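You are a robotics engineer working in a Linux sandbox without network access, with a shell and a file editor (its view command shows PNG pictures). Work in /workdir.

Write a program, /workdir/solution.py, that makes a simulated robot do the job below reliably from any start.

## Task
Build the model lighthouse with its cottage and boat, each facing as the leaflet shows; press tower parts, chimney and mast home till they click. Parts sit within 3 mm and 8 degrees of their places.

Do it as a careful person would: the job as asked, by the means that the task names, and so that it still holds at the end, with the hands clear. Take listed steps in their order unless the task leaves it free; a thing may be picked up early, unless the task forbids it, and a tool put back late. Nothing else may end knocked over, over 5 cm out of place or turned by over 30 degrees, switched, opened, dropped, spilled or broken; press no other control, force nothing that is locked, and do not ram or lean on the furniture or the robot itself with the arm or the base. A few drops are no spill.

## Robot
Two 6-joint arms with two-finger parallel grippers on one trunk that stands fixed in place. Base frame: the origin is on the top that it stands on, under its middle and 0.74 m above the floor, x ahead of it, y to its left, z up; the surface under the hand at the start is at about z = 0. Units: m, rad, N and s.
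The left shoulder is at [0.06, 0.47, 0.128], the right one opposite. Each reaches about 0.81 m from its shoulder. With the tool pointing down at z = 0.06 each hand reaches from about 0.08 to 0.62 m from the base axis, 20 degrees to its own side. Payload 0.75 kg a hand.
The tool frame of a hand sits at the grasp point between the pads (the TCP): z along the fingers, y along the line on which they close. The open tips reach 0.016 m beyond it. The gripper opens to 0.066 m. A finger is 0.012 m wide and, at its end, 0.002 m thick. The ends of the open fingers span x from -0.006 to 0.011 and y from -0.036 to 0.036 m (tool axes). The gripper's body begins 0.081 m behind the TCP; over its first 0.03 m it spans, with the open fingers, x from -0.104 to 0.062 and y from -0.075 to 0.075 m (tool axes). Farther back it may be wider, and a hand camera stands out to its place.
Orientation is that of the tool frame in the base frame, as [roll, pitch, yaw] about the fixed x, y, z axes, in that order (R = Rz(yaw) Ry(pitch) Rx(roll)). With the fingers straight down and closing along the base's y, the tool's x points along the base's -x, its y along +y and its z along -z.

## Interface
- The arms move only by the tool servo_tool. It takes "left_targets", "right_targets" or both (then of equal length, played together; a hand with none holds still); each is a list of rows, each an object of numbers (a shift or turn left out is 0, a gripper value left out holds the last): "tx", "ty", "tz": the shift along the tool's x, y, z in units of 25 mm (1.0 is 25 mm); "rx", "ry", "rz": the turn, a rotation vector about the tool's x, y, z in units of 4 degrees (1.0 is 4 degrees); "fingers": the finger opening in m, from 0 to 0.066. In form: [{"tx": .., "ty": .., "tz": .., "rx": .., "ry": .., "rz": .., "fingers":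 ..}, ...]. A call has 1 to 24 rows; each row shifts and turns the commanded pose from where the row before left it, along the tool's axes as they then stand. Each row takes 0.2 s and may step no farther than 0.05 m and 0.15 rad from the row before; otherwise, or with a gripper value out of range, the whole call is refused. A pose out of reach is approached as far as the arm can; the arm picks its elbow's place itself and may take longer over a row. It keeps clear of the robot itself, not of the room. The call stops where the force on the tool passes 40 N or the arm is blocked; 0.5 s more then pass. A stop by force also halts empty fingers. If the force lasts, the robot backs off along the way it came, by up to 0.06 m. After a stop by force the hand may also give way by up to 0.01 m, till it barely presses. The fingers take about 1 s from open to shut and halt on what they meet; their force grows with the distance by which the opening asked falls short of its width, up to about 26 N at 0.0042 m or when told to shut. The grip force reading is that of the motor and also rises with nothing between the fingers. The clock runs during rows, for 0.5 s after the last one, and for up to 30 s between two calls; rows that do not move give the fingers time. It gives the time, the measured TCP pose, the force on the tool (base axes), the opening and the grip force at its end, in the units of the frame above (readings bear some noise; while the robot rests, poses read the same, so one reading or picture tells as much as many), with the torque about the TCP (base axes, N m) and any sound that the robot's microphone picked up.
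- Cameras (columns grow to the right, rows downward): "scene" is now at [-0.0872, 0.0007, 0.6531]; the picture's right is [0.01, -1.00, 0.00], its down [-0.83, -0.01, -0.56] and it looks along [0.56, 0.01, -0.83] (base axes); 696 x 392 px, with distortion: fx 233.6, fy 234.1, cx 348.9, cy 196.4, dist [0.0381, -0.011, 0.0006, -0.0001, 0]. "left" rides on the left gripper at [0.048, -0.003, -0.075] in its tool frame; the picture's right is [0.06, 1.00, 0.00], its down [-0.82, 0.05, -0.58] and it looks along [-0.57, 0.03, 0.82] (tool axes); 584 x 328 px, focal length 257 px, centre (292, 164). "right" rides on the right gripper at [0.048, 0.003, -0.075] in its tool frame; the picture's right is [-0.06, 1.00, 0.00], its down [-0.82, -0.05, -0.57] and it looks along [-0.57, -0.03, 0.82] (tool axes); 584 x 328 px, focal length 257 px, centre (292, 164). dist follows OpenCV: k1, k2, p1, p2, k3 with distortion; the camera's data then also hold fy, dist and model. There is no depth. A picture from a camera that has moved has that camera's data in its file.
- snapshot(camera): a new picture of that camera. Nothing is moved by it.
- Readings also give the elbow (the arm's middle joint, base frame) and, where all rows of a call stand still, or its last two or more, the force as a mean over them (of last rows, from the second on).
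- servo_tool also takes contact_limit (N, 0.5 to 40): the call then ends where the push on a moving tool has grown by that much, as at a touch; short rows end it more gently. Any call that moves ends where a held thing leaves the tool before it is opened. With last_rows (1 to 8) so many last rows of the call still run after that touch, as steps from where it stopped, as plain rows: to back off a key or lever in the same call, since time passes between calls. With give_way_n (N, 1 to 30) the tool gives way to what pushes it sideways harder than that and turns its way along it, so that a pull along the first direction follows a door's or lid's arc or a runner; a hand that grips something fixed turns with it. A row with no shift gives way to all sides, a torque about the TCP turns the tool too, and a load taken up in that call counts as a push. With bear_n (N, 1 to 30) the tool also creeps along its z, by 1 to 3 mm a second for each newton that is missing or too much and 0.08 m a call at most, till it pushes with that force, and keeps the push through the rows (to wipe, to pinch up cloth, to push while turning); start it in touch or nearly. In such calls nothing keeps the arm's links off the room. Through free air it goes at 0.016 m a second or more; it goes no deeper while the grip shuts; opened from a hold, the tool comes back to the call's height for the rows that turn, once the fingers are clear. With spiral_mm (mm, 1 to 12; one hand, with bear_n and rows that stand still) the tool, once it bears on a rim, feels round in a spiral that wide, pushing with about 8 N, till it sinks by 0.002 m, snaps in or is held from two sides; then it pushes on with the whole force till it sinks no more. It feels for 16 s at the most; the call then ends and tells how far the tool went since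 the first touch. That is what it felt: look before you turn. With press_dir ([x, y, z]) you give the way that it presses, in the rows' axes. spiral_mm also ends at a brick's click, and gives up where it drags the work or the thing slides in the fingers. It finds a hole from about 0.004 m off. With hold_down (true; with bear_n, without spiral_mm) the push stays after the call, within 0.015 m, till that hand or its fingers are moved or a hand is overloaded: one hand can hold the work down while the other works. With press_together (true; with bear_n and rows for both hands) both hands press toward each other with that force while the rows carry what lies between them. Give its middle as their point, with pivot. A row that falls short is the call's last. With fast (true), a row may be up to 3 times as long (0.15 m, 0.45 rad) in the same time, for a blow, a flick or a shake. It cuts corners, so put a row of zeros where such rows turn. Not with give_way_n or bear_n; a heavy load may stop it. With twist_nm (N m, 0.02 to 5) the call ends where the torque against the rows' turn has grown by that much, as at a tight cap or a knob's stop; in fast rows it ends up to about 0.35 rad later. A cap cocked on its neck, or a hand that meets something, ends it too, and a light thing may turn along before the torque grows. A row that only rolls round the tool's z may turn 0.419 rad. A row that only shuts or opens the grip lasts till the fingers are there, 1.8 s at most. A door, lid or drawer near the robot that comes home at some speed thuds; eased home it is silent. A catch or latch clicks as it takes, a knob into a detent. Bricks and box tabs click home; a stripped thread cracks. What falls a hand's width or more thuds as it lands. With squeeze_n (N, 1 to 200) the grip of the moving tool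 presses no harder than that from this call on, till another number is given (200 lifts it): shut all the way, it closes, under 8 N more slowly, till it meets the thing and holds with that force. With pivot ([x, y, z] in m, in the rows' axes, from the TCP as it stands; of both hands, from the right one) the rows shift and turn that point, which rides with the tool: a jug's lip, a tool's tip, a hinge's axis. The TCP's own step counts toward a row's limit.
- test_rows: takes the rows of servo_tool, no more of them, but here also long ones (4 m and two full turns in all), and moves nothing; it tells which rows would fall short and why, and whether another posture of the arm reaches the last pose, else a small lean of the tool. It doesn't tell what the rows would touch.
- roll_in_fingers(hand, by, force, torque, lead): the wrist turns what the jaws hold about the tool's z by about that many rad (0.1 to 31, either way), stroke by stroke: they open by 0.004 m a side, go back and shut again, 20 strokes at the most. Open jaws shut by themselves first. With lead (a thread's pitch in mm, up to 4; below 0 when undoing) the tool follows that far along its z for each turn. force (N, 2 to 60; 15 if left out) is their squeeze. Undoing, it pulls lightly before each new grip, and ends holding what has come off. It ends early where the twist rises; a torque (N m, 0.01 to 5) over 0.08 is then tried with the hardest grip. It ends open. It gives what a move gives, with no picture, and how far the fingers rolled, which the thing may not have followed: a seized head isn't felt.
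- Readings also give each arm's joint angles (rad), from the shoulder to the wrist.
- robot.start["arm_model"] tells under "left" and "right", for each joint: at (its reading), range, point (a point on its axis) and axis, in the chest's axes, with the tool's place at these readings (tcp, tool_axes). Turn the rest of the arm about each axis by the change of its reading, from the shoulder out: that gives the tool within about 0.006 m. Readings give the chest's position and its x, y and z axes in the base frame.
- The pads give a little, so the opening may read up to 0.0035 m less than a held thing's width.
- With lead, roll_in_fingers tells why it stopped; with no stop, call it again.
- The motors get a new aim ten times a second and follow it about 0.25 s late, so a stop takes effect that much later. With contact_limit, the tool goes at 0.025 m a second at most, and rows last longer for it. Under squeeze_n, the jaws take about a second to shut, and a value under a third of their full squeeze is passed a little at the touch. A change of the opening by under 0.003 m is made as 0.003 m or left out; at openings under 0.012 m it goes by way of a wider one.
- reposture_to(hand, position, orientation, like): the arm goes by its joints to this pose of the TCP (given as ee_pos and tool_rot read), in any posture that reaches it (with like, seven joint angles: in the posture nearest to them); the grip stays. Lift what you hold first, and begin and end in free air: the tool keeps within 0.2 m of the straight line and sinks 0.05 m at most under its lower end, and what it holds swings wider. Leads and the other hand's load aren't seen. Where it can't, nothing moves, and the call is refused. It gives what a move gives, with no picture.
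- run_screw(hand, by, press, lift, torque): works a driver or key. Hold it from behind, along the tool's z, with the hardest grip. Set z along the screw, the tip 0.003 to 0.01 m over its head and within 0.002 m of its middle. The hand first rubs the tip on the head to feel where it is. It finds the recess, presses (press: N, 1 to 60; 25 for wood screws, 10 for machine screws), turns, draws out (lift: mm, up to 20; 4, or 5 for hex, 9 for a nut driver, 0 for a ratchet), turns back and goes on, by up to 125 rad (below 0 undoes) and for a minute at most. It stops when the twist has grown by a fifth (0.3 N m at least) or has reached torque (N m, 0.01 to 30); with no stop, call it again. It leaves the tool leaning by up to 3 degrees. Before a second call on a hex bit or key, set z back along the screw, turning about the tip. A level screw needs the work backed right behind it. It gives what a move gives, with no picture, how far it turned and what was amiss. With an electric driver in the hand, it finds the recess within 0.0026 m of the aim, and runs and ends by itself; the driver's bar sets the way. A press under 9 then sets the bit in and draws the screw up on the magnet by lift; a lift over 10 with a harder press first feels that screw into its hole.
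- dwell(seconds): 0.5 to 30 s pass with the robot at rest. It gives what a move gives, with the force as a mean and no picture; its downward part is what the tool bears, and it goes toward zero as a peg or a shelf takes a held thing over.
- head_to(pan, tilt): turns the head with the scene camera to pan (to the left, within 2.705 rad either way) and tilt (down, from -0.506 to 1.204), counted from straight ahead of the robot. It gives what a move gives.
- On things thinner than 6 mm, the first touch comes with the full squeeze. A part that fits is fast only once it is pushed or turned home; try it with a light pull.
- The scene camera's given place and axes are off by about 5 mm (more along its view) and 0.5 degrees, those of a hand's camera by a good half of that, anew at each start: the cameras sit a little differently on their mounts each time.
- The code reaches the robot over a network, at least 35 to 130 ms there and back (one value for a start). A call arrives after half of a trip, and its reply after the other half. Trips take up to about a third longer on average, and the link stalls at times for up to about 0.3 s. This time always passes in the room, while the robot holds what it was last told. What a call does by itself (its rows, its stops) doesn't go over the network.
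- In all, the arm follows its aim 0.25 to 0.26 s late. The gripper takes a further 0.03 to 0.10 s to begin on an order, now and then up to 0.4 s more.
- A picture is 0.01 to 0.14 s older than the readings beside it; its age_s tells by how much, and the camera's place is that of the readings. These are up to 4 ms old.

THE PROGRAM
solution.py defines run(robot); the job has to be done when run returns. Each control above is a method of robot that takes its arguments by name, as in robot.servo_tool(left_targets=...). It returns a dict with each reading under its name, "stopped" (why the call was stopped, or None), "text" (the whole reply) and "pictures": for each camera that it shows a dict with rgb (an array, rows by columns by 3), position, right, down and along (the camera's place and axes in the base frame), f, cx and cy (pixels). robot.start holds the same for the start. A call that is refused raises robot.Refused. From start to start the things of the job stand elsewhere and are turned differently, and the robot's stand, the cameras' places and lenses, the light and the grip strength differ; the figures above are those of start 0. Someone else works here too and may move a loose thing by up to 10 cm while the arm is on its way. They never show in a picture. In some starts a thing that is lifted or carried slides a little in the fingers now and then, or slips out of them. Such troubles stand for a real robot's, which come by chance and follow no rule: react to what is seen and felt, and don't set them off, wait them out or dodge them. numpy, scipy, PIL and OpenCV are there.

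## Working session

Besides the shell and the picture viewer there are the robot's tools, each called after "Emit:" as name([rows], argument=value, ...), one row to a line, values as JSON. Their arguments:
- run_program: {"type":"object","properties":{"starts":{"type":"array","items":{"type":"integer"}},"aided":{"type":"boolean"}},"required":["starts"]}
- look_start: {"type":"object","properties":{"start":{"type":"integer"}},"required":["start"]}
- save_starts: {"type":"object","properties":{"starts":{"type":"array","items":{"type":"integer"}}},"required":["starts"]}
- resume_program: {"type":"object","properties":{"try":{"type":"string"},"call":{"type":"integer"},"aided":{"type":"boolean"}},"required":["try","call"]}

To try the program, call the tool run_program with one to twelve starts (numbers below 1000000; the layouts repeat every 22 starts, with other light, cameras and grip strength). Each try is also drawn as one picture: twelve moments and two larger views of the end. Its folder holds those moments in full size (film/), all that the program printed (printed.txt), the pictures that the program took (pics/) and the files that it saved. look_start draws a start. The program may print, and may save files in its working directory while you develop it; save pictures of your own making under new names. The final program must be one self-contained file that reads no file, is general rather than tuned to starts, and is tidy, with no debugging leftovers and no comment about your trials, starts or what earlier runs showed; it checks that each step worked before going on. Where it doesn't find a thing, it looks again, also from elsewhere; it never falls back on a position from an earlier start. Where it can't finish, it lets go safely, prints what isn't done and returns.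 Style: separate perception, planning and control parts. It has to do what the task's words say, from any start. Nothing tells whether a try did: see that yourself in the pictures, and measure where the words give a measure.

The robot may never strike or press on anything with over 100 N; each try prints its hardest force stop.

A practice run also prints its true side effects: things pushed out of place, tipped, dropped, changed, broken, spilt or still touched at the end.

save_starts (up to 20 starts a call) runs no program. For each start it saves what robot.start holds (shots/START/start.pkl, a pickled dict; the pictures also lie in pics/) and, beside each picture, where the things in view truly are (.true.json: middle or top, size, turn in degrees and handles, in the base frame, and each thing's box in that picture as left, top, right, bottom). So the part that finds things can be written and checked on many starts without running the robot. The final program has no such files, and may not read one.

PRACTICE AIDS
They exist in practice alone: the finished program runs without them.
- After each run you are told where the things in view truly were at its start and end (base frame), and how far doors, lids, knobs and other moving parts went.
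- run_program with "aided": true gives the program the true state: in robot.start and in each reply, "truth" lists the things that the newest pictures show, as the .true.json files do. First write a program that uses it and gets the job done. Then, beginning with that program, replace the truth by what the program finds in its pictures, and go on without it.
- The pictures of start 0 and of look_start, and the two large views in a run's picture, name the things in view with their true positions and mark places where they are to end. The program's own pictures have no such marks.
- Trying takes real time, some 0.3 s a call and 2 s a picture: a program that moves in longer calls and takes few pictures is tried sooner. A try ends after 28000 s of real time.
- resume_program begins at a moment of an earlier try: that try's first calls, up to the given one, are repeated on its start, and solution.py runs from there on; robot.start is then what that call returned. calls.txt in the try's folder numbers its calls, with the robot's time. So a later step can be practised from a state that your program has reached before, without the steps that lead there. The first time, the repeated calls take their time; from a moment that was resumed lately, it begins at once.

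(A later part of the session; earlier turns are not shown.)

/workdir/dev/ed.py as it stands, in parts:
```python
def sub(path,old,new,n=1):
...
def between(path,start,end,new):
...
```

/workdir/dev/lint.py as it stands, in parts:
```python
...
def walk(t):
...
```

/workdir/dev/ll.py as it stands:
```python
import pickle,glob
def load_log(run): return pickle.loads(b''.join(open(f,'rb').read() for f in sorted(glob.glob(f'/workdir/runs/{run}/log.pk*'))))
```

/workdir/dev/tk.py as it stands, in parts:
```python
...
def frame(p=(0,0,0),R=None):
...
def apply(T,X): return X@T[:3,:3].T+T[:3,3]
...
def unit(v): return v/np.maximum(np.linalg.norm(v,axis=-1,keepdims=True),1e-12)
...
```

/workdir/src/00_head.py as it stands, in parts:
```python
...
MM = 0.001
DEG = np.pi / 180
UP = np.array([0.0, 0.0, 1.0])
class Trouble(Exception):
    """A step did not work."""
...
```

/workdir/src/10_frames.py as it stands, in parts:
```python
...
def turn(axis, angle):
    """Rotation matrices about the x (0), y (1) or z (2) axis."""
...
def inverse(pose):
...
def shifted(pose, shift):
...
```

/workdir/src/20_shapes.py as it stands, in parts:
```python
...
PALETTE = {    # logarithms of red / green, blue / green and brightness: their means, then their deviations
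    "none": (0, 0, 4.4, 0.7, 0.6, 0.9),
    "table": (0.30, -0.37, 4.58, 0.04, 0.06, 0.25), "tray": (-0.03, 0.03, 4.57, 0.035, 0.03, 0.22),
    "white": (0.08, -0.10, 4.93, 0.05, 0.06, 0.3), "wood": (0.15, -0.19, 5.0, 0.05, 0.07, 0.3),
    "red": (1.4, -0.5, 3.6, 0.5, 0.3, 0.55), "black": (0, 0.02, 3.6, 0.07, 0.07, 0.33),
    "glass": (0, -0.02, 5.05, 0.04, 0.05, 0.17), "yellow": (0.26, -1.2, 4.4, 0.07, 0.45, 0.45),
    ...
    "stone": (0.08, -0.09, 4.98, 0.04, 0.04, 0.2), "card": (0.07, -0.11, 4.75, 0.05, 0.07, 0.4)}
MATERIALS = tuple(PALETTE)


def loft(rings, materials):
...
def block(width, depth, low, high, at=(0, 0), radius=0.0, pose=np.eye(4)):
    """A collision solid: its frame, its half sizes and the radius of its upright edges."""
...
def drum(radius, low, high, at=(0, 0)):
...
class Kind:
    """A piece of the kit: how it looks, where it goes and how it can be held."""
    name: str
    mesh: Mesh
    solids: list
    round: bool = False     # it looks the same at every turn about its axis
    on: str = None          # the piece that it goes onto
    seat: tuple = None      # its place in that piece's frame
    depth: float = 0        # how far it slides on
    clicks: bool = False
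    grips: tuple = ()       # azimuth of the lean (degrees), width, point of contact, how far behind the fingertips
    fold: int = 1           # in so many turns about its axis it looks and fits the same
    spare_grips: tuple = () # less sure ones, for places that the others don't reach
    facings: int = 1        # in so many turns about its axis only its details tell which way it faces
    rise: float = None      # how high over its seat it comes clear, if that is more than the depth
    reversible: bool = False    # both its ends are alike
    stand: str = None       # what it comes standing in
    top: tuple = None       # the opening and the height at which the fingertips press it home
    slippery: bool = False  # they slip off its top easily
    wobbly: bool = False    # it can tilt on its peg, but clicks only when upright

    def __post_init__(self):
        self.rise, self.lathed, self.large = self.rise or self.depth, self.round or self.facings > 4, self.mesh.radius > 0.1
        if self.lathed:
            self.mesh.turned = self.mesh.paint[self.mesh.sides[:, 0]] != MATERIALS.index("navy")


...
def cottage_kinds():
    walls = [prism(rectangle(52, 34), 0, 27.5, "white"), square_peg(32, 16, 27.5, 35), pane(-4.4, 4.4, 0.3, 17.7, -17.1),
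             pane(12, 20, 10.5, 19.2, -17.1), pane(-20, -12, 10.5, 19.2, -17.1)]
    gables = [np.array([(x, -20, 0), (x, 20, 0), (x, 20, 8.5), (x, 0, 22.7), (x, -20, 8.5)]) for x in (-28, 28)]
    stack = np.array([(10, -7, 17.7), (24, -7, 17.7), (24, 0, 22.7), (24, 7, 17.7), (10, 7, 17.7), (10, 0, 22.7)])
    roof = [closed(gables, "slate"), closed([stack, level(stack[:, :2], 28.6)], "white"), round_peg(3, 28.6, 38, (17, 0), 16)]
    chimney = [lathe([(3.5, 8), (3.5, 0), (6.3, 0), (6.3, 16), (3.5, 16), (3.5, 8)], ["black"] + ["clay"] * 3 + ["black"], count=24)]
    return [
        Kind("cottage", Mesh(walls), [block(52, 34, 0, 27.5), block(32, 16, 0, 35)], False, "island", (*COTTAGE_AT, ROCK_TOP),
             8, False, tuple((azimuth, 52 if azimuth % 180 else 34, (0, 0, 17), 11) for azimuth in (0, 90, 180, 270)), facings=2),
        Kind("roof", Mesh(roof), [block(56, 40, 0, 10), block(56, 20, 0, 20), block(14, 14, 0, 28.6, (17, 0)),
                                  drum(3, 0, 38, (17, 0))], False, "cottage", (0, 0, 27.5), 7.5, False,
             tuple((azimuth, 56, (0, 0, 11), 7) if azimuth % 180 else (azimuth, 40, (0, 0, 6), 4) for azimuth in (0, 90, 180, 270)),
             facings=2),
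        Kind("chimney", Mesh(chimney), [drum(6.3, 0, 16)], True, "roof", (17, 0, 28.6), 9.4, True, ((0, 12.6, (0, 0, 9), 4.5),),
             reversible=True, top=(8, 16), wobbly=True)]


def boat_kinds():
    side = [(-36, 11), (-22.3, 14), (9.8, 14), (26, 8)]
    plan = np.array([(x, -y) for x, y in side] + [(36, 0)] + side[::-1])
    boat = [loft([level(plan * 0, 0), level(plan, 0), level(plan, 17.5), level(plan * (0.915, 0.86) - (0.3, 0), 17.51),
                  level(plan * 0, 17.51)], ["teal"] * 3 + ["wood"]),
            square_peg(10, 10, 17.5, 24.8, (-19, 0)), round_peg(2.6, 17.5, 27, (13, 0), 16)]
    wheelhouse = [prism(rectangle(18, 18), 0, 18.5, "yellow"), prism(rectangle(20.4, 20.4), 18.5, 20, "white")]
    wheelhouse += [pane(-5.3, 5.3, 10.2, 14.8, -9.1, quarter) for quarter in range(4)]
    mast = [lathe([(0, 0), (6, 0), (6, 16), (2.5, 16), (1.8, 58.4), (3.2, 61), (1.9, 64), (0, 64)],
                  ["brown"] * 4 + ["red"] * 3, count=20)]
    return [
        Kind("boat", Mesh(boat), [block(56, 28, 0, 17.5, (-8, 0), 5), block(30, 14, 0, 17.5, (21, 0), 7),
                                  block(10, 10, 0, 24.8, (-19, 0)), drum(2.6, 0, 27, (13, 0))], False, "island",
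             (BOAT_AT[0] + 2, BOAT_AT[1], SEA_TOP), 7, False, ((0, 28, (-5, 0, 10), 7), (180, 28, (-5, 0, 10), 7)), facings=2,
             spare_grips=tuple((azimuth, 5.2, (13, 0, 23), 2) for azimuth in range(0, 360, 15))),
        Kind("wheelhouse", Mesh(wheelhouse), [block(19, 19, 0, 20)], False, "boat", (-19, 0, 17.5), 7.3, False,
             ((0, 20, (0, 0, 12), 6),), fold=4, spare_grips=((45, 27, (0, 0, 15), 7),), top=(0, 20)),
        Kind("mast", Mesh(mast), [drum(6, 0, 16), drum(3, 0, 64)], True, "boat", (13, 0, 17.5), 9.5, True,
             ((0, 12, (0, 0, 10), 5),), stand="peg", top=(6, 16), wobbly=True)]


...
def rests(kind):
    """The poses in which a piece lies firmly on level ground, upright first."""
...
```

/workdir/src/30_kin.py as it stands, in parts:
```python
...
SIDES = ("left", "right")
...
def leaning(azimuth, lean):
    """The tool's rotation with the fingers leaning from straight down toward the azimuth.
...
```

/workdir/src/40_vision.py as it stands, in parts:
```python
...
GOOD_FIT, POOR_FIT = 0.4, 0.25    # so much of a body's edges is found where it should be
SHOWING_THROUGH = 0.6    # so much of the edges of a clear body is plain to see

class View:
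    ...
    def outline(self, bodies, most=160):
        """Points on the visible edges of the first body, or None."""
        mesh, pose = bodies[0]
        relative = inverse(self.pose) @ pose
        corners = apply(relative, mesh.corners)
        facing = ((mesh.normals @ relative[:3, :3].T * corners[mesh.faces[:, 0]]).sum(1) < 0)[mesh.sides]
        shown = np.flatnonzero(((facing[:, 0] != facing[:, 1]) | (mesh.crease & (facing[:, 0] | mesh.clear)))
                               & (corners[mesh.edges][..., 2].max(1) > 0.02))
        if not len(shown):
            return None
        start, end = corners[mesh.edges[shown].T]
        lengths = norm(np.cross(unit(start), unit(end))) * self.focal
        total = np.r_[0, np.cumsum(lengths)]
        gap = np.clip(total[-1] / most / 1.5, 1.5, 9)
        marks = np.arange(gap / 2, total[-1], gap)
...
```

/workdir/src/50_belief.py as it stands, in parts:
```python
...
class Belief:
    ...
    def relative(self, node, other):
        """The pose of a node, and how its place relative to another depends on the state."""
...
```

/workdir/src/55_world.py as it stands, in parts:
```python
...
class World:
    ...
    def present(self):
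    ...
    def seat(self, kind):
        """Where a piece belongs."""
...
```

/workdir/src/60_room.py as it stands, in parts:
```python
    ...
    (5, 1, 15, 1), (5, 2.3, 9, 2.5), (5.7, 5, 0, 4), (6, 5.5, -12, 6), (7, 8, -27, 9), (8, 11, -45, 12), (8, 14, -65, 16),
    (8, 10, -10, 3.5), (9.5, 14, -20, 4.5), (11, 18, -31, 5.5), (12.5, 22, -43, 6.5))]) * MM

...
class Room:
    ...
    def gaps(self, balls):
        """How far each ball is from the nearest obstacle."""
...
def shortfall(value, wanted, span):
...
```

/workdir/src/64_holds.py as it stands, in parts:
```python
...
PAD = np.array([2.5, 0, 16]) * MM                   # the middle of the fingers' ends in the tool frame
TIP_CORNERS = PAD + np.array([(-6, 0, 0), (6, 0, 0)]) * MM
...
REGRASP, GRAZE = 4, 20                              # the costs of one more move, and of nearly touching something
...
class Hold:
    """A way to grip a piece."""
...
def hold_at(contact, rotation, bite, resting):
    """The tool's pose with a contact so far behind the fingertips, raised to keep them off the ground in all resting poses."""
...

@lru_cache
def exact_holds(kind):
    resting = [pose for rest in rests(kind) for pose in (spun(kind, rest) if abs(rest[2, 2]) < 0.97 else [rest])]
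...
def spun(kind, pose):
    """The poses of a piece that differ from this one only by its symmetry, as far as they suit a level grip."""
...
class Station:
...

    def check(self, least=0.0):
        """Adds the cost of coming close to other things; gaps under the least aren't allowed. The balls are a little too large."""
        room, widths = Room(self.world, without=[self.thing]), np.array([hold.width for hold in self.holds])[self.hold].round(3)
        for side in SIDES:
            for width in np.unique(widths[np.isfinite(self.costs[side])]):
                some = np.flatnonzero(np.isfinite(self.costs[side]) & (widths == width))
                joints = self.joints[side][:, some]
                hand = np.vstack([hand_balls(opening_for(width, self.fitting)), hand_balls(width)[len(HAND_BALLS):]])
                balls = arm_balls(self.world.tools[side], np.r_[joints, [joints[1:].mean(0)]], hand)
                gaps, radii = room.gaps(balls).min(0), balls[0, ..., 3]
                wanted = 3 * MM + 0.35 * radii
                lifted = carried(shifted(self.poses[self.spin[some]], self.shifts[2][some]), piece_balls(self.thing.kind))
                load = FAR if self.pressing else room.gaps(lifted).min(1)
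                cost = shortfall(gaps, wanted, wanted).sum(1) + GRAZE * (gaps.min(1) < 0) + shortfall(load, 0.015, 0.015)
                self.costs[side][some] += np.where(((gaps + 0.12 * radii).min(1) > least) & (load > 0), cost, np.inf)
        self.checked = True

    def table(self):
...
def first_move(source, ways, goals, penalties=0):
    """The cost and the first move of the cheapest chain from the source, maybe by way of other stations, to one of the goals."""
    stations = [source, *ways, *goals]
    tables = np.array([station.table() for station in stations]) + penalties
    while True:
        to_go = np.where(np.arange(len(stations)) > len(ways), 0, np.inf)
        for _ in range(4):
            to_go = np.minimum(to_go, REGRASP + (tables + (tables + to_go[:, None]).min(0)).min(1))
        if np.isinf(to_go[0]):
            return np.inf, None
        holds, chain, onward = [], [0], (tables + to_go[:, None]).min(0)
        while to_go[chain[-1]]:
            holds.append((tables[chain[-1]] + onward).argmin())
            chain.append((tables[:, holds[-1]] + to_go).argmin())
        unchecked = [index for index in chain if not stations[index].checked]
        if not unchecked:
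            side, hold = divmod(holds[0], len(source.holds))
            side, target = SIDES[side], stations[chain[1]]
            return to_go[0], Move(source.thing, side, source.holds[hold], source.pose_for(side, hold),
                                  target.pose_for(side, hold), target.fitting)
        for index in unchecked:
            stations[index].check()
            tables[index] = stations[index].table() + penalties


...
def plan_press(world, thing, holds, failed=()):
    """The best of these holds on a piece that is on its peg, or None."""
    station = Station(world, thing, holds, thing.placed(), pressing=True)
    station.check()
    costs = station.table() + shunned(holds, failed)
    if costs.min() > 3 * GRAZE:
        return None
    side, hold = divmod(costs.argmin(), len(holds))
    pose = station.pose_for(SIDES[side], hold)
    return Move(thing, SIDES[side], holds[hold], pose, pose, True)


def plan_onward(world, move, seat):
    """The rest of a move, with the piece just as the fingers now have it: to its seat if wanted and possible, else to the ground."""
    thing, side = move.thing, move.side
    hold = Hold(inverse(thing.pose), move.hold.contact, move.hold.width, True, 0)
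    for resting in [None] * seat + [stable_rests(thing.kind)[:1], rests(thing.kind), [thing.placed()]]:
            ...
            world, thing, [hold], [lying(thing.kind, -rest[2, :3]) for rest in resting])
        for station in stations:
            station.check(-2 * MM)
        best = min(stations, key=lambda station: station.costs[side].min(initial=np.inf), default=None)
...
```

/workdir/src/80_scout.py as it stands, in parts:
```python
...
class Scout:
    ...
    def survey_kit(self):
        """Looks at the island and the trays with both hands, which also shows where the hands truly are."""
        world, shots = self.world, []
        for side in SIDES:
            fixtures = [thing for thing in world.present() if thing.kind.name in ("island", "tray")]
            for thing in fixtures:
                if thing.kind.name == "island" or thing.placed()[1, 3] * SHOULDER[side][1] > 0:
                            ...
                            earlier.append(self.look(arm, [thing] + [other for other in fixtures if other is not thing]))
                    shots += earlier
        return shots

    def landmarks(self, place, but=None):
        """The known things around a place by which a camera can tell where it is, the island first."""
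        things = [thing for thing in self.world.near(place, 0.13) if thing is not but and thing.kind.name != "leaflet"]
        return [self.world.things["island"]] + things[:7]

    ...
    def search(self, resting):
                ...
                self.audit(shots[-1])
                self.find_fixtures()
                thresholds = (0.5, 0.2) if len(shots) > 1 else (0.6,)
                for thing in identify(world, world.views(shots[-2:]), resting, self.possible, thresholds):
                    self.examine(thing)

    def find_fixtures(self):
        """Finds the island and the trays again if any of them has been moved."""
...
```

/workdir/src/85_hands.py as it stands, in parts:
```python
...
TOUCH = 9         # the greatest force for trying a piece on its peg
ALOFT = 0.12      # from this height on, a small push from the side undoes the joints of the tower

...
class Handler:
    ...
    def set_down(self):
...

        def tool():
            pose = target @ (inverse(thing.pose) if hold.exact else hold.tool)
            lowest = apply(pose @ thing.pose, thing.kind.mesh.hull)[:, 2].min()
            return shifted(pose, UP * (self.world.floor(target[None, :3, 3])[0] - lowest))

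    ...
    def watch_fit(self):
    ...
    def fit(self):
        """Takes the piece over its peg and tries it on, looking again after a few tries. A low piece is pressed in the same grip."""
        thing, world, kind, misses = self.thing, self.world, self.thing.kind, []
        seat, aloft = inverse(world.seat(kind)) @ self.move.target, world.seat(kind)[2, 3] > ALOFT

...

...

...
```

```bash
cd /workdir; cat > /tmp/e1.py <<'EOF'
from ed import *
sub('40','''        facing = ((mesh.normals @ relative[:3, :3].T * corners[mesh.faces[:, 0]]).sum(1) < 0)[mesh.sides]
''','''        squareness = -(mesh.normals @ relative[:3, :3].T * unit(corners[mesh.faces[:, 0]])).sum(1)
        facing = (squareness > GLANCING * (mesh.paint == PANE))[mesh.sides]
''')
sub('40','''SHOWING_THROUGH = 0.6 ''','''GLANCING = 0.45    # the edges of doors and windows mislead when they are seen less squarely than this
SHOWING_THROUGH = 0.6 ''')
sub('20','''MATERIALS = tuple(PALETTE)
''','''MATERIALS = tuple(PALETTE)
PANE = MATERIALS.index("navy")
''')
sub('20','''!= MATERIALS.index("navy")''','''!= PANE''')
sub('20','''    spare_grips: tuple = () # less sure ones, for places that the others don't reach
''','''    edge_grips: tuple = ()  # less sure ones on upright edges or pegs: azimuth, width, how far down the fingertips go
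''')
sub('20','''spare_grips=tuple((azimuth, 5.2, (13, 0, 23), 2) for''','''edge_grips=tuple((azimuth, 5.2, (13, 0, 18.8)) for''')
sub('20','''spare_grips=((45, 27, (0, 0, 15), 7),)''','''edge_grips=((45, 26.5, (0, 0, 10)),)''')
between('64','''@lru_cache
def exact_holds''','''@lru_cache
def top_holds''','''def edge_hold(azimuth, width, low, lean):
    """A hold on an upright edge or peg that runs through the pads from near their lower corners."""
    rotation = leaning(azimuth, lean)
    tool = frame(low - rotation @ (PAD + (TIP_CORNERS[1] - PAD) * np.sin(lean)), rotation)
    return Hold(shifted(tool, UP * (low[2] - apply(tool, TIP_CORNERS)[:, 2].min())), low + 5 * MM * UP, width, True, 4)


@lru_cache
def exact_holds(kind):
    resting = [pose for rest in rests(kind) for pose in (spun(kind, rest) if abs(rest[2, 2]) < 0.97 else [rest])]
    holds = [Hold(hold_at(np.array(contact) * MM, rotation, bite * MM, resting), np.array(contact) * MM, width * MM, True, 0)
             for azimuth, width, contact, bite in kind.grips for rotation in leaning(azimuth * DEG, np.arange(-180, 180, 5) * DEG)]
    return holds + [edge_hold(azimuth * DEG, width * MM, np.array(low) * MM, lean * DEG)
                    for azimuth, width, low in kind.edge_grips for lean in np.arange(-60, 61, 2.5)]


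''')
sub('60','''    (8, 10, -10, 3.5), (9.5, 14, -20, 4.5), (11, 18, -31, 5.5), (12.5, 22, -43, 6.5))]) * MM''','''    (8, 11, -10, 3.5), (9.5, 15.5, -20, 4.5), (11, 19.5, -31, 5.5), (12.5, 23.5, -43, 6.5))]) * MM''')
sub('64','''    def check(self, least=0.0):
        """Adds the cost of coming close to other things; gaps under the least aren't allowed. The balls are a little too large."""''','''    def check(self):
        """Adds the cost of coming close to other things. The balls are a little too large; brushing a thing is the last resort."""''')
sub('64','''                cost = shortfall(gaps, wanted, wanted).sum(1) + GRAZE * (gaps.min(1) < 0) + shortfall(load, 0.015, 0.015)
                self.costs[side][some] += np.where(((gaps + 0.12 * radii).min(1) > least) & (load > 0), cost, np.inf)
''','''                cost = shortfall(gaps, wanted, wanted).sum(1) + GRAZE * (gaps.min(1) < 0) + shortfall(load, 0.015, 0.015)
                least = (gaps + 0.12 * radii).min(1)
                self.costs[side][some] += np.where((least > -2 * MM) & (load > 0), cost + 2 * GRAZE * (least < 0), np.inf)
''')
sub('64','station.check(-2 * MM)','station.check()')
sub('85','''        def tool():
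            return world.seat(kind) @ seat @ inverse(thing.pose)

        over, clear''','''        def tool():
            return world.seat(kind) @ frame(rotation=turn(2, twist)) @ seat @ inverse(thing.pose)

        over, clear''')
sub('85','''        thing, world, kind, misses = self.thing, self.world, self.thing.kind, []
''','''        thing, world, kind, misses, twist = self.thing, self.world, self.thing.kind, [], 0
''')
sub('85','''        for _ in range(4):
            self.watch_fit()
''','''        for twist in TWISTS * kind.lathed:
            self.watch_fit()
''')
sub('85','''ALOFT = 0.12 ''','''TWISTS = np.array([0, 3, -3, 0]) * DEG    # for the tries with a piece whose turn is hard to see
ALOFT = 0.12 ''')
# the large things have to be confirmed from close by
sub('80','''                    shots += earlier
        return shots
''','''                    shots += earlier
        for thing in fixtures:
            thing.lost = max(shot.qualities.get(thing.name, 0) for shot in shots) < 0.6
            if thing.lost:
                raise Trouble(f"the {thing.name} isn't where it seemed to be")
        return shots
''')
sub('80','''        world, shots = self.world, []
        for side in SIDES:
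            fixtures = [thing for thing in world.present() if thing.kind.name in ("island", "tray")]
            for thing in fixtures:''','''        self.find_fixtures()
        fixtures, shots = [thing for thing in self.world.present() if thing.kind.name in ("island", "tray")], []
        for side in SIDES:
            for thing in fixtures:''')
sub('80','max(shot.qualities.get(thing.name, 0) for shot in shots) < 0.6','not any(shot.qualities.get(thing.name, 0) > 0.6 for shot in shots)')
EOF
PYTHONPATH=dev python3 /tmp/e1.py; python3 dev/lint.py; cd dev; export OMP_NUM_THREADS=1 OPENBLAS_NUM_THREADS=1; python3 t70.py 038_start15:1206:wheelhouse | head -6; python3 t52.py 038_start15:1206:wheelhouse 038_start20:1264:boat; python3 t65.py 038_start4 50 62 | grep -o "look [0-9]*\|foot 0...\|yaw -*[0-9]*" | tr '\n' ' '; echo;  python3 t65.py 038_start39 43 75 | grep -o "look [0-9]*\|foot 0...\|yaw -*[0-9]*" | tr '\n' ' '; echo; cd ..; for d in runs/03[78]_start*; do awk '/identified/{exit} /look/{for(i=4;i<NF;i+=2){if($(i+1)+0>m[$i])m[$i]=$(i+1)+0}} END{printf "%.2f/%.2f/%.2f ",m["islan"],m["ft"],m["st"]}' $d/log.txt; done
```

```text
unused wrap
unused heading
lines 2832 longest 145
038_start15:1206:wheelhouse [ 0.615 -0.017  0.034]
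left [-0.025  0.006  0.     0.081 -0.02  -0.025 -0.003  0.005  0.003]
  w26 lean 50 az -44 ik 5.7 chk inf [ 0.73  1.02  0.72  0.03  0.56 -0.11] gap -3.6 0 [ 15. -41. -43.   6.] [ 0.55  -0.011  0.077]
  w26 lean 52 az -43 ik 5.9 chk inf [ 0.73  0.99  0.8   0.06  0.46 -0.14] gap -4.4 0 [ 15. -41. -43.   6.] [ 0.549 -0.01   0.075]
  w26 lean 47 az -44 ik 6.3 chk 72.0 [ 0.73  1.06  0.62  0.01  0.66 -0.09] gap -2.5 0 [ 15. -41. -43.   6.] [ 0.551 -0.012  0.079]
  w26 lean 55 az -43 ik 6.7 chk inf [ 0.73  0.97  0.86  0.1   0.38 -0.18] gap -5.3 0 [ 15. -41. -43.   6.] [ 0.548 -0.009  0.073]
038_start15:1206:wheelhouse wheelhouse left exact [0.493 0.232 0.004] -> [ 0.615 -0.017  0.034] lean 45 45 [ 0.3   0.42  1.92  1.13  0.65 -1.84] [ 0.73  1.11  0.48 -0.01  0.78 -0.07] 1s
038_start20:1264:boat boat left exact [0.49  0.35  0.019] -> [0.45  0.145 0.   ] lean -29 59 [ 0.61  0.53  1.59 -0.65  1.17 -1.19] [ 0.37  0.84  1.26  0.95  1.46 -2.14] 11s
038_start20:1264:boat boat left exact [0.45  0.145 0.   ] -> [0.64  0.4   0.004] lean 20 20 [ 0.76  0.46  1.69 -0.2   0.66  0.27] [ 0.17  0.67  1.3  -0.15  0.84  0.16] 4s
038_start20:1264:boat boat left exact [0.64  0.4   0.004] -> [0.49  0.34  0.004] lean 20 20 [ 0.17  0.67  1.3  -0.15  0.84  0.16] [ 0.21  0.35  1.87  0.32  0.75 -1.16] 21s
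038_start20:1264:boat boat left exact [0.49  0.34  0.004] -> [0.64  0.4   0.004] lean 20 20 [ 0.21  0.35  1.87  0.32  0.75 -1.16] [ 0.17  0.67  1.3  -0.15  0.84  0.16] 8s
038_start20:1264:boat boat left exact [0.64  0.4   0.004] -> [0.49  0.34  0.004] lean 20 20 [ 0.17  0.67  1.3  -0.15  0.84  0.16] [ 0.21  0.35  1.87  0.32  0.75 -1.16] 20s
038_start20:1264:boat boat left exact [0.49  0.34  0.004] -> [0.64  0.4   0.004] lean 20 20 [ 0.21  0.35  1.87  0.32  0.75 -1.16] [ 0.17  0.67  1.3  -0.15  0.84  0.16] 8s
look 55 yaw -1 look 59 yaw 47 look 64 yaw -8 yaw -1 look 70 foot 0.58 yaw -1 look 73 foot 0.57 yaw -1 
look 48 yaw 44 look 52 yaw 109 look 57 yaw -51 yaw -1 look 63 foot 0.81 yaw -1 look 66 foot 0.72 yaw -1 look 70 foot 0.75 yaw -1 look 75 foot 0.74 yaw -1 look 85 foot 0.75 yaw -1 look 89 foot 0.84 yaw 2 look 94 foot 0.82 yaw 2 look 98 foot 0.79 yaw 2 look 103 foot 0.78 yaw 3 look 112 foot 0.86 yaw 4 look 116 foot 0.84 yaw 4 
0.88/0.99/0.92 0.89/0.97/0.96 0.90/0.96/0.96 0.89/0.97/0.95 0.88/0.96/0.93 0.85/0.97/0.94 0.88/0.96/0.98 0.87/0.98/0.94 0.84/0.92/0.92 0.90/0.98/0.95 0.84/0.96/0.89 0.89/0.94/0.94 0.87/0.95/0.98 0.91/0.98/0.99 0.91/0.99/0.95 0.85/0.90/0.92 0.86/0.94/0.96 0.84/0.96/0.98 0.85/0.97/0.96 0.83/0.98/0.94 0.85/0.98/0.90 0.83/0.97/1.00 0.90/0.90/0.95 0.85/0.92/0.54 
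```

```bash
cd /workdir; cat > /tmp/e1.py <<'EOF'
from ed import *
sub('20','''[block(56, 40, 0, 10), block(56, 20, 0, 20), block(14, 14, 0, 28.6, (17, 0)),
                                  drum(3, 0, 38, (17, 0))]''','''[*(block(56, depth, 0, 23.2 - 0.355 * depth) for depth in (40, 30, 20, 10, 2)),
                                  block(14, 14, 0, 28.6, (17, 0)), drum(3, 0, 38, (17, 0))]''')
EOF
PYTHONPATH=dev python3 /tmp/e1.py; cd dev; export OMP_NUM_THREADS=1 OPENBLAS_NUM_THREADS=1; python3 t70.py 038_start15:1206:wheelhouse | head -6; sed -e "s/^Job.wind_up=.*/Job.wind_up=lambda s:0\nexec(os.environ.get('X',''))/" -i t65.py; X="
_s=World.sight
def sight(w,shot,t,slack=None):
    f=w.things['foot']; g=lambda:np.degrees(heading(inverse(w.things['island'].placed())@f.placed())); a=g(); r=_s(w,shot,t,slack)
    if abs(g()-a)>.2: log('== sight',t.name,'%.1f -> %.1f sd %.1f'%(a,g(),np.sqrt(w.belief.doubt(f)[5,5])/DEG))
    return r
World.sight=sight" python3 t65.py 038_start39 43 75 | cut -c1-100
```

```text
038_start15:1206:wheelhouse [ 0.615 -0.017  0.034]
left [-0.025  0.006  0.     0.081 -0.02  -0.025 -0.003  0.005  0.003]
  w26 lean 50 az -44 ik 5.7 chk 72.9 [ 0.73  1.02  0.72  0.03  0.56 -0.11] gap -2.6 0 [ 15. -41. -43.   6.] [ 0.55  -0.011  0.077]
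  w26 lean 52 az -43 ik 5.9 chk inf [ 0.73  0.99  0.8   0.06  0.46 -0.14] gap -4.4 0 [ 15. -41. -43.   6.] [ 0.549 -0.01   0.075]
  w26 lean 47 az -44 ik 6.3 chk 30.1 [ 0.73  1.06  0.62  0.01  0.66 -0.09] gap -0.4 0 [ 15. -41. -43.   6.] [ 0.551 -0.012  0.079]
  w26 lean 55 az -43 ik 6.7 chk inf [ 0.73  0.97  0.86  0.1   0.38 -0.18] gap -5.3 0 [ 15. -41. -43.   6.] [ 0.548 -0.009  0.073]
== 43 examine foot [ 0.444 -0.319  0.028]
  look 48 r st 0.83 glass 0.79 dome 0.84  err[0.4 -3.8 -0.2] yaw 44 tilt 0/0
  recognised 0.80 True
  look 52 r st 0.86 glass 0.56 dome 0.79 galle 0.76  err[0.8 -2.0 0.6] yaw 109 tilt 0/0
  recognised 0.74 True
  look 57 r st 0.90 glass 0.61  err[1.3 -0.8 0.7] yaw -51 tilt 0/0
== sight foot 163.2 -> 168.1 sd 0.7
  examined True  err[0.9 -1.7 0.3] yaw -1 tilt 0/0
== 57 pick foot right exact w56 lean 30 at [ 0.444 -0.317  0.029] q [ 0.48  0.63  1.39 -0.18  1.59  
  look 63 r st 0.87 glass 0.62 nrr 0.74 galle 0.75 foot 0.81  err[1.1 -1.7 0.3] yaw -1 tilt 0/0
  look 66 r st 0.88 glass 0.60 nrr 0.79 galle 0.68 foot 0.72  err[1.0 -1.8 0.3] yaw -1 tilt 0/0
  look 70 r st 0.89 glass 0.61 nrr 0.94 galle 0.79 foot 0.75  err[0.9 -1.9 0.2] yaw -1 tilt 0/0
  look 75 r glass 0.66 foot 0.74  err[0.9 -2.0 0.2] yaw -1 tilt 0/0
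  look 85 r foot 0.75  err[0.2 -1.3 0.2] yaw -1 tilt 0/0
== 85 fit foot right exact w56 lean 30 at [0.467 0.018 0.054] q [ 0.78  0.78  1.03  0.37  0.88 -0.51
  look 89 r foot 0.84 islan 0.83  err[-1.1 -0.4 0.2] yaw 2 tilt 0/0
  look 94 r foot 0.82 islan 0.86  err[-1.4 -1.2 0.3] yaw 2 tilt 1/0
  look 98 r foot 0.79 islan 0.58  err[-1.2 -0.7 0.9] yaw 2 tilt 0/0
== sight foot 0.6 -> 1.1 sd 2.3
  look 103 r foot 0.78  err[-1.0 -1.4 1.0] yaw 3 tilt 11/11
== sight foot -0.4 -> -0.2 sd 2.8
  look 112 r foot 0.86 islan 0.83  err[-1.2 -1.2 0.5] yaw 4 tilt 6/6
  look 116 r foot 0.84 islan 0.73  err[-0.3 -1.1 1.2] yaw 4 tilt 1/0
SystemError: dev cap
```

```bash
cd /workdir; wc -l src/*.py; ls dev | tr '\n' ' '; cat dev/t61.py; cat dev/t16.py
```

```text
    31 src/00_head.py
    78 src/10_frames.py
   329 src/20_shapes.py
    67 src/30_kin.py
   324 src/40_vision.py
   159 src/50_belief.py
   254 src/55_world.py
   221 src/58_search.py
   174 src/60_room.py
   315 src/64_holds.py
   166 src/70_arm.py
   255 src/80_scout.py
   303 src/85_hands.py
   156 src/90_job.py
  2832 total
__pycache__ aid.py ba.py cams.pkl cs.py ed.py ex.py fix0.pkl fix1.pkl fix10.pkl fix11.pkl fix2.pkl fix3.pkl fix4.pkl fix5.pkl fix6.pkl fix7.pkl fix8.pkl fix9.pkl lib.py lint.py ll.py objs.pkl pal.py par.json par.sh pl.sh plot.py rect.py replay.py rp.py rx.py shapes.py sm.py t1.py t10.py t11.py t12.py t13.py t14.py t15.py t16.py t17.py t18.py t19.py t2.py t20.py t21.py t22.py t23.py t24.py t25.py t26.py t27.py t28.py t29.py t3.py t30.py t31.py t32.py t33.py t34.py t35.py t36.py t37.py t38.py t39.py t4.py t40.py t41.py t42.py t43.py t44.py t45.py t46.py t47.py t48.py t49.py t5.py t50.py t51.py t52.py t53.py t54.py t55.py t56.py t57.py t58.py t59.py t6.py t60.py t61.py t62.py t63.py t64.py t65.py t66.py t67.py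 t68.py t69.py t7.py t70.py t71.py t8.py t8b.py t9.py tk.py x1.py x2.py x3.py x4.py x5.py x6.py x7.py x8.py x9.py x_common.py x_spy.py x_trace.py exec(open('/workdir/dev/lib.py').read())
_g=guess_places; LAST=[]
def guess_places(*a,**k): r=_g(*a,**k); LAST[:]=r; return r
ims=[]
for a in sys.argv[2:]:
    if '_' in a:
        st,log=__import__('ll').load_log(a); R=[r for n,k,r in log if r and n=='snapshot' and k['camera']=='scene']; pic=R[1]['pictures']['scene']; tr=[t for r in [st]+R for t in r.get('truth') or []]
    else:
        st=pickle.load(open(f'/workdir/shots/{a}/start.pkl','rb')); pic=st['pictures']['scene']; tr=json.load(open(glob.glob(f'/workdir/shots/{a}/**/*scene.true.json',recursive=True)[0])); tr=tr if isinstance(tr,list) else tr['things']
    T={TRUE[t['name']]:t for t in tr if t['name'] in TRUE}; w=World(st); S=Scout(None,w,None); v=View(pic); out=a
    def rep(names): return ' '.join('%.2f/%.0f'%(g.score,min([norm((g.pose[:3,3]-T[n]['centre'])[:2])/MM for n in names if n in T]+[999])) for g in LAST[:1])+str([(g.pose[:2,3].round(2).tolist(),round(np.degrees(heading(g.pose))),round(g.score,2)) for g in [Guess(t.kind,t.pose,0) for t in w.present() if "tray" in t.name]])*('tray' in names[0])
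    S.spot(v,KINDS['leaflet'],['leaflet'],lambda p:p[:,0]<.45); out+=' L '+rep(['leaflet'])
    if S.spot(v,KINDS['island'],['island'],in_workspace):
        out+=' | I '+rep(['island']); w.ground.survey(v,w.present(),w.things['island'].middle())
        S.spot(v,KINDS['tray'],['first tray','second tray'],lambda p:p[:,0]<w.ground.far_edge()-.08); out+=' | T '+rep(['left tray','right tray']); w.ground.survey(v,w.present(),w.things['island'].middle())
    else: out+=' | I '+rep(['island'])
    print(out,flush=True); ims.append(np.hstack([label(draw(v,w.bodies(),s=.6,rot=False),a),plot(w,s=261)[:235]]))
sheet(ims,2,sys.argv[1])
from t17 import *
def chain(w,k,seat):
    w.things[k.name].faced=True
    th=w.things[k.name]; out=''
    for i in range(6):
        m=plan_move(w,th); out+='*'*(m.thing is not th)+(m.side[0].upper() if m.hold.exact else m.side[0])+"'"*(m.hold.exact and m.hold.cost>0)
        if i==0: q=w.tools[m.side].joints_for(m.source@m.hold.tool); out='(%d e%.2f)'%(lean_of(m.source@m.hold.tool),q[2])*bool(q[2]<.7)+out
        if m.final: return out,m
        w.put(m.thing.name,m.thing.kind,m.target,spread(MM,DEG))
    raise Trouble
for n in map(int,sys.argv[1:]):
    w,T=setup(n); out=[]
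    for k in PARTS:
        seat=seat_of(w,k)
        if k.name in T and (os.environ.get('ALL') or PARTS.index(k)>8):
            t=time.time()
            try:
                c,m=chain(w,k,seat); q=w.tools[m.side].joints_for(m.target@m.hold.tool)
                out.append('%s %s%d'%(k.name[:4]+k.name[-8:-5]*(' ' in k.name),c,round(lean_of(m.target@m.hold.tool)))+' e%.2f'%q[2]*bool(q[2]<.7)+' r%.1f'%q[3]*bool(abs(q[3])>1)+' %.0fs'%(time.time()-t)*(time.time()-t>9))
            except Trouble as e: out.append(k.name+' FAIL')
        w.belief.attach(w.put(k.name,k,seat,spread(MM,DEG)),w.things[k.on],spread(0,0))
    print(n,' | '.join(out),flush=True)
```

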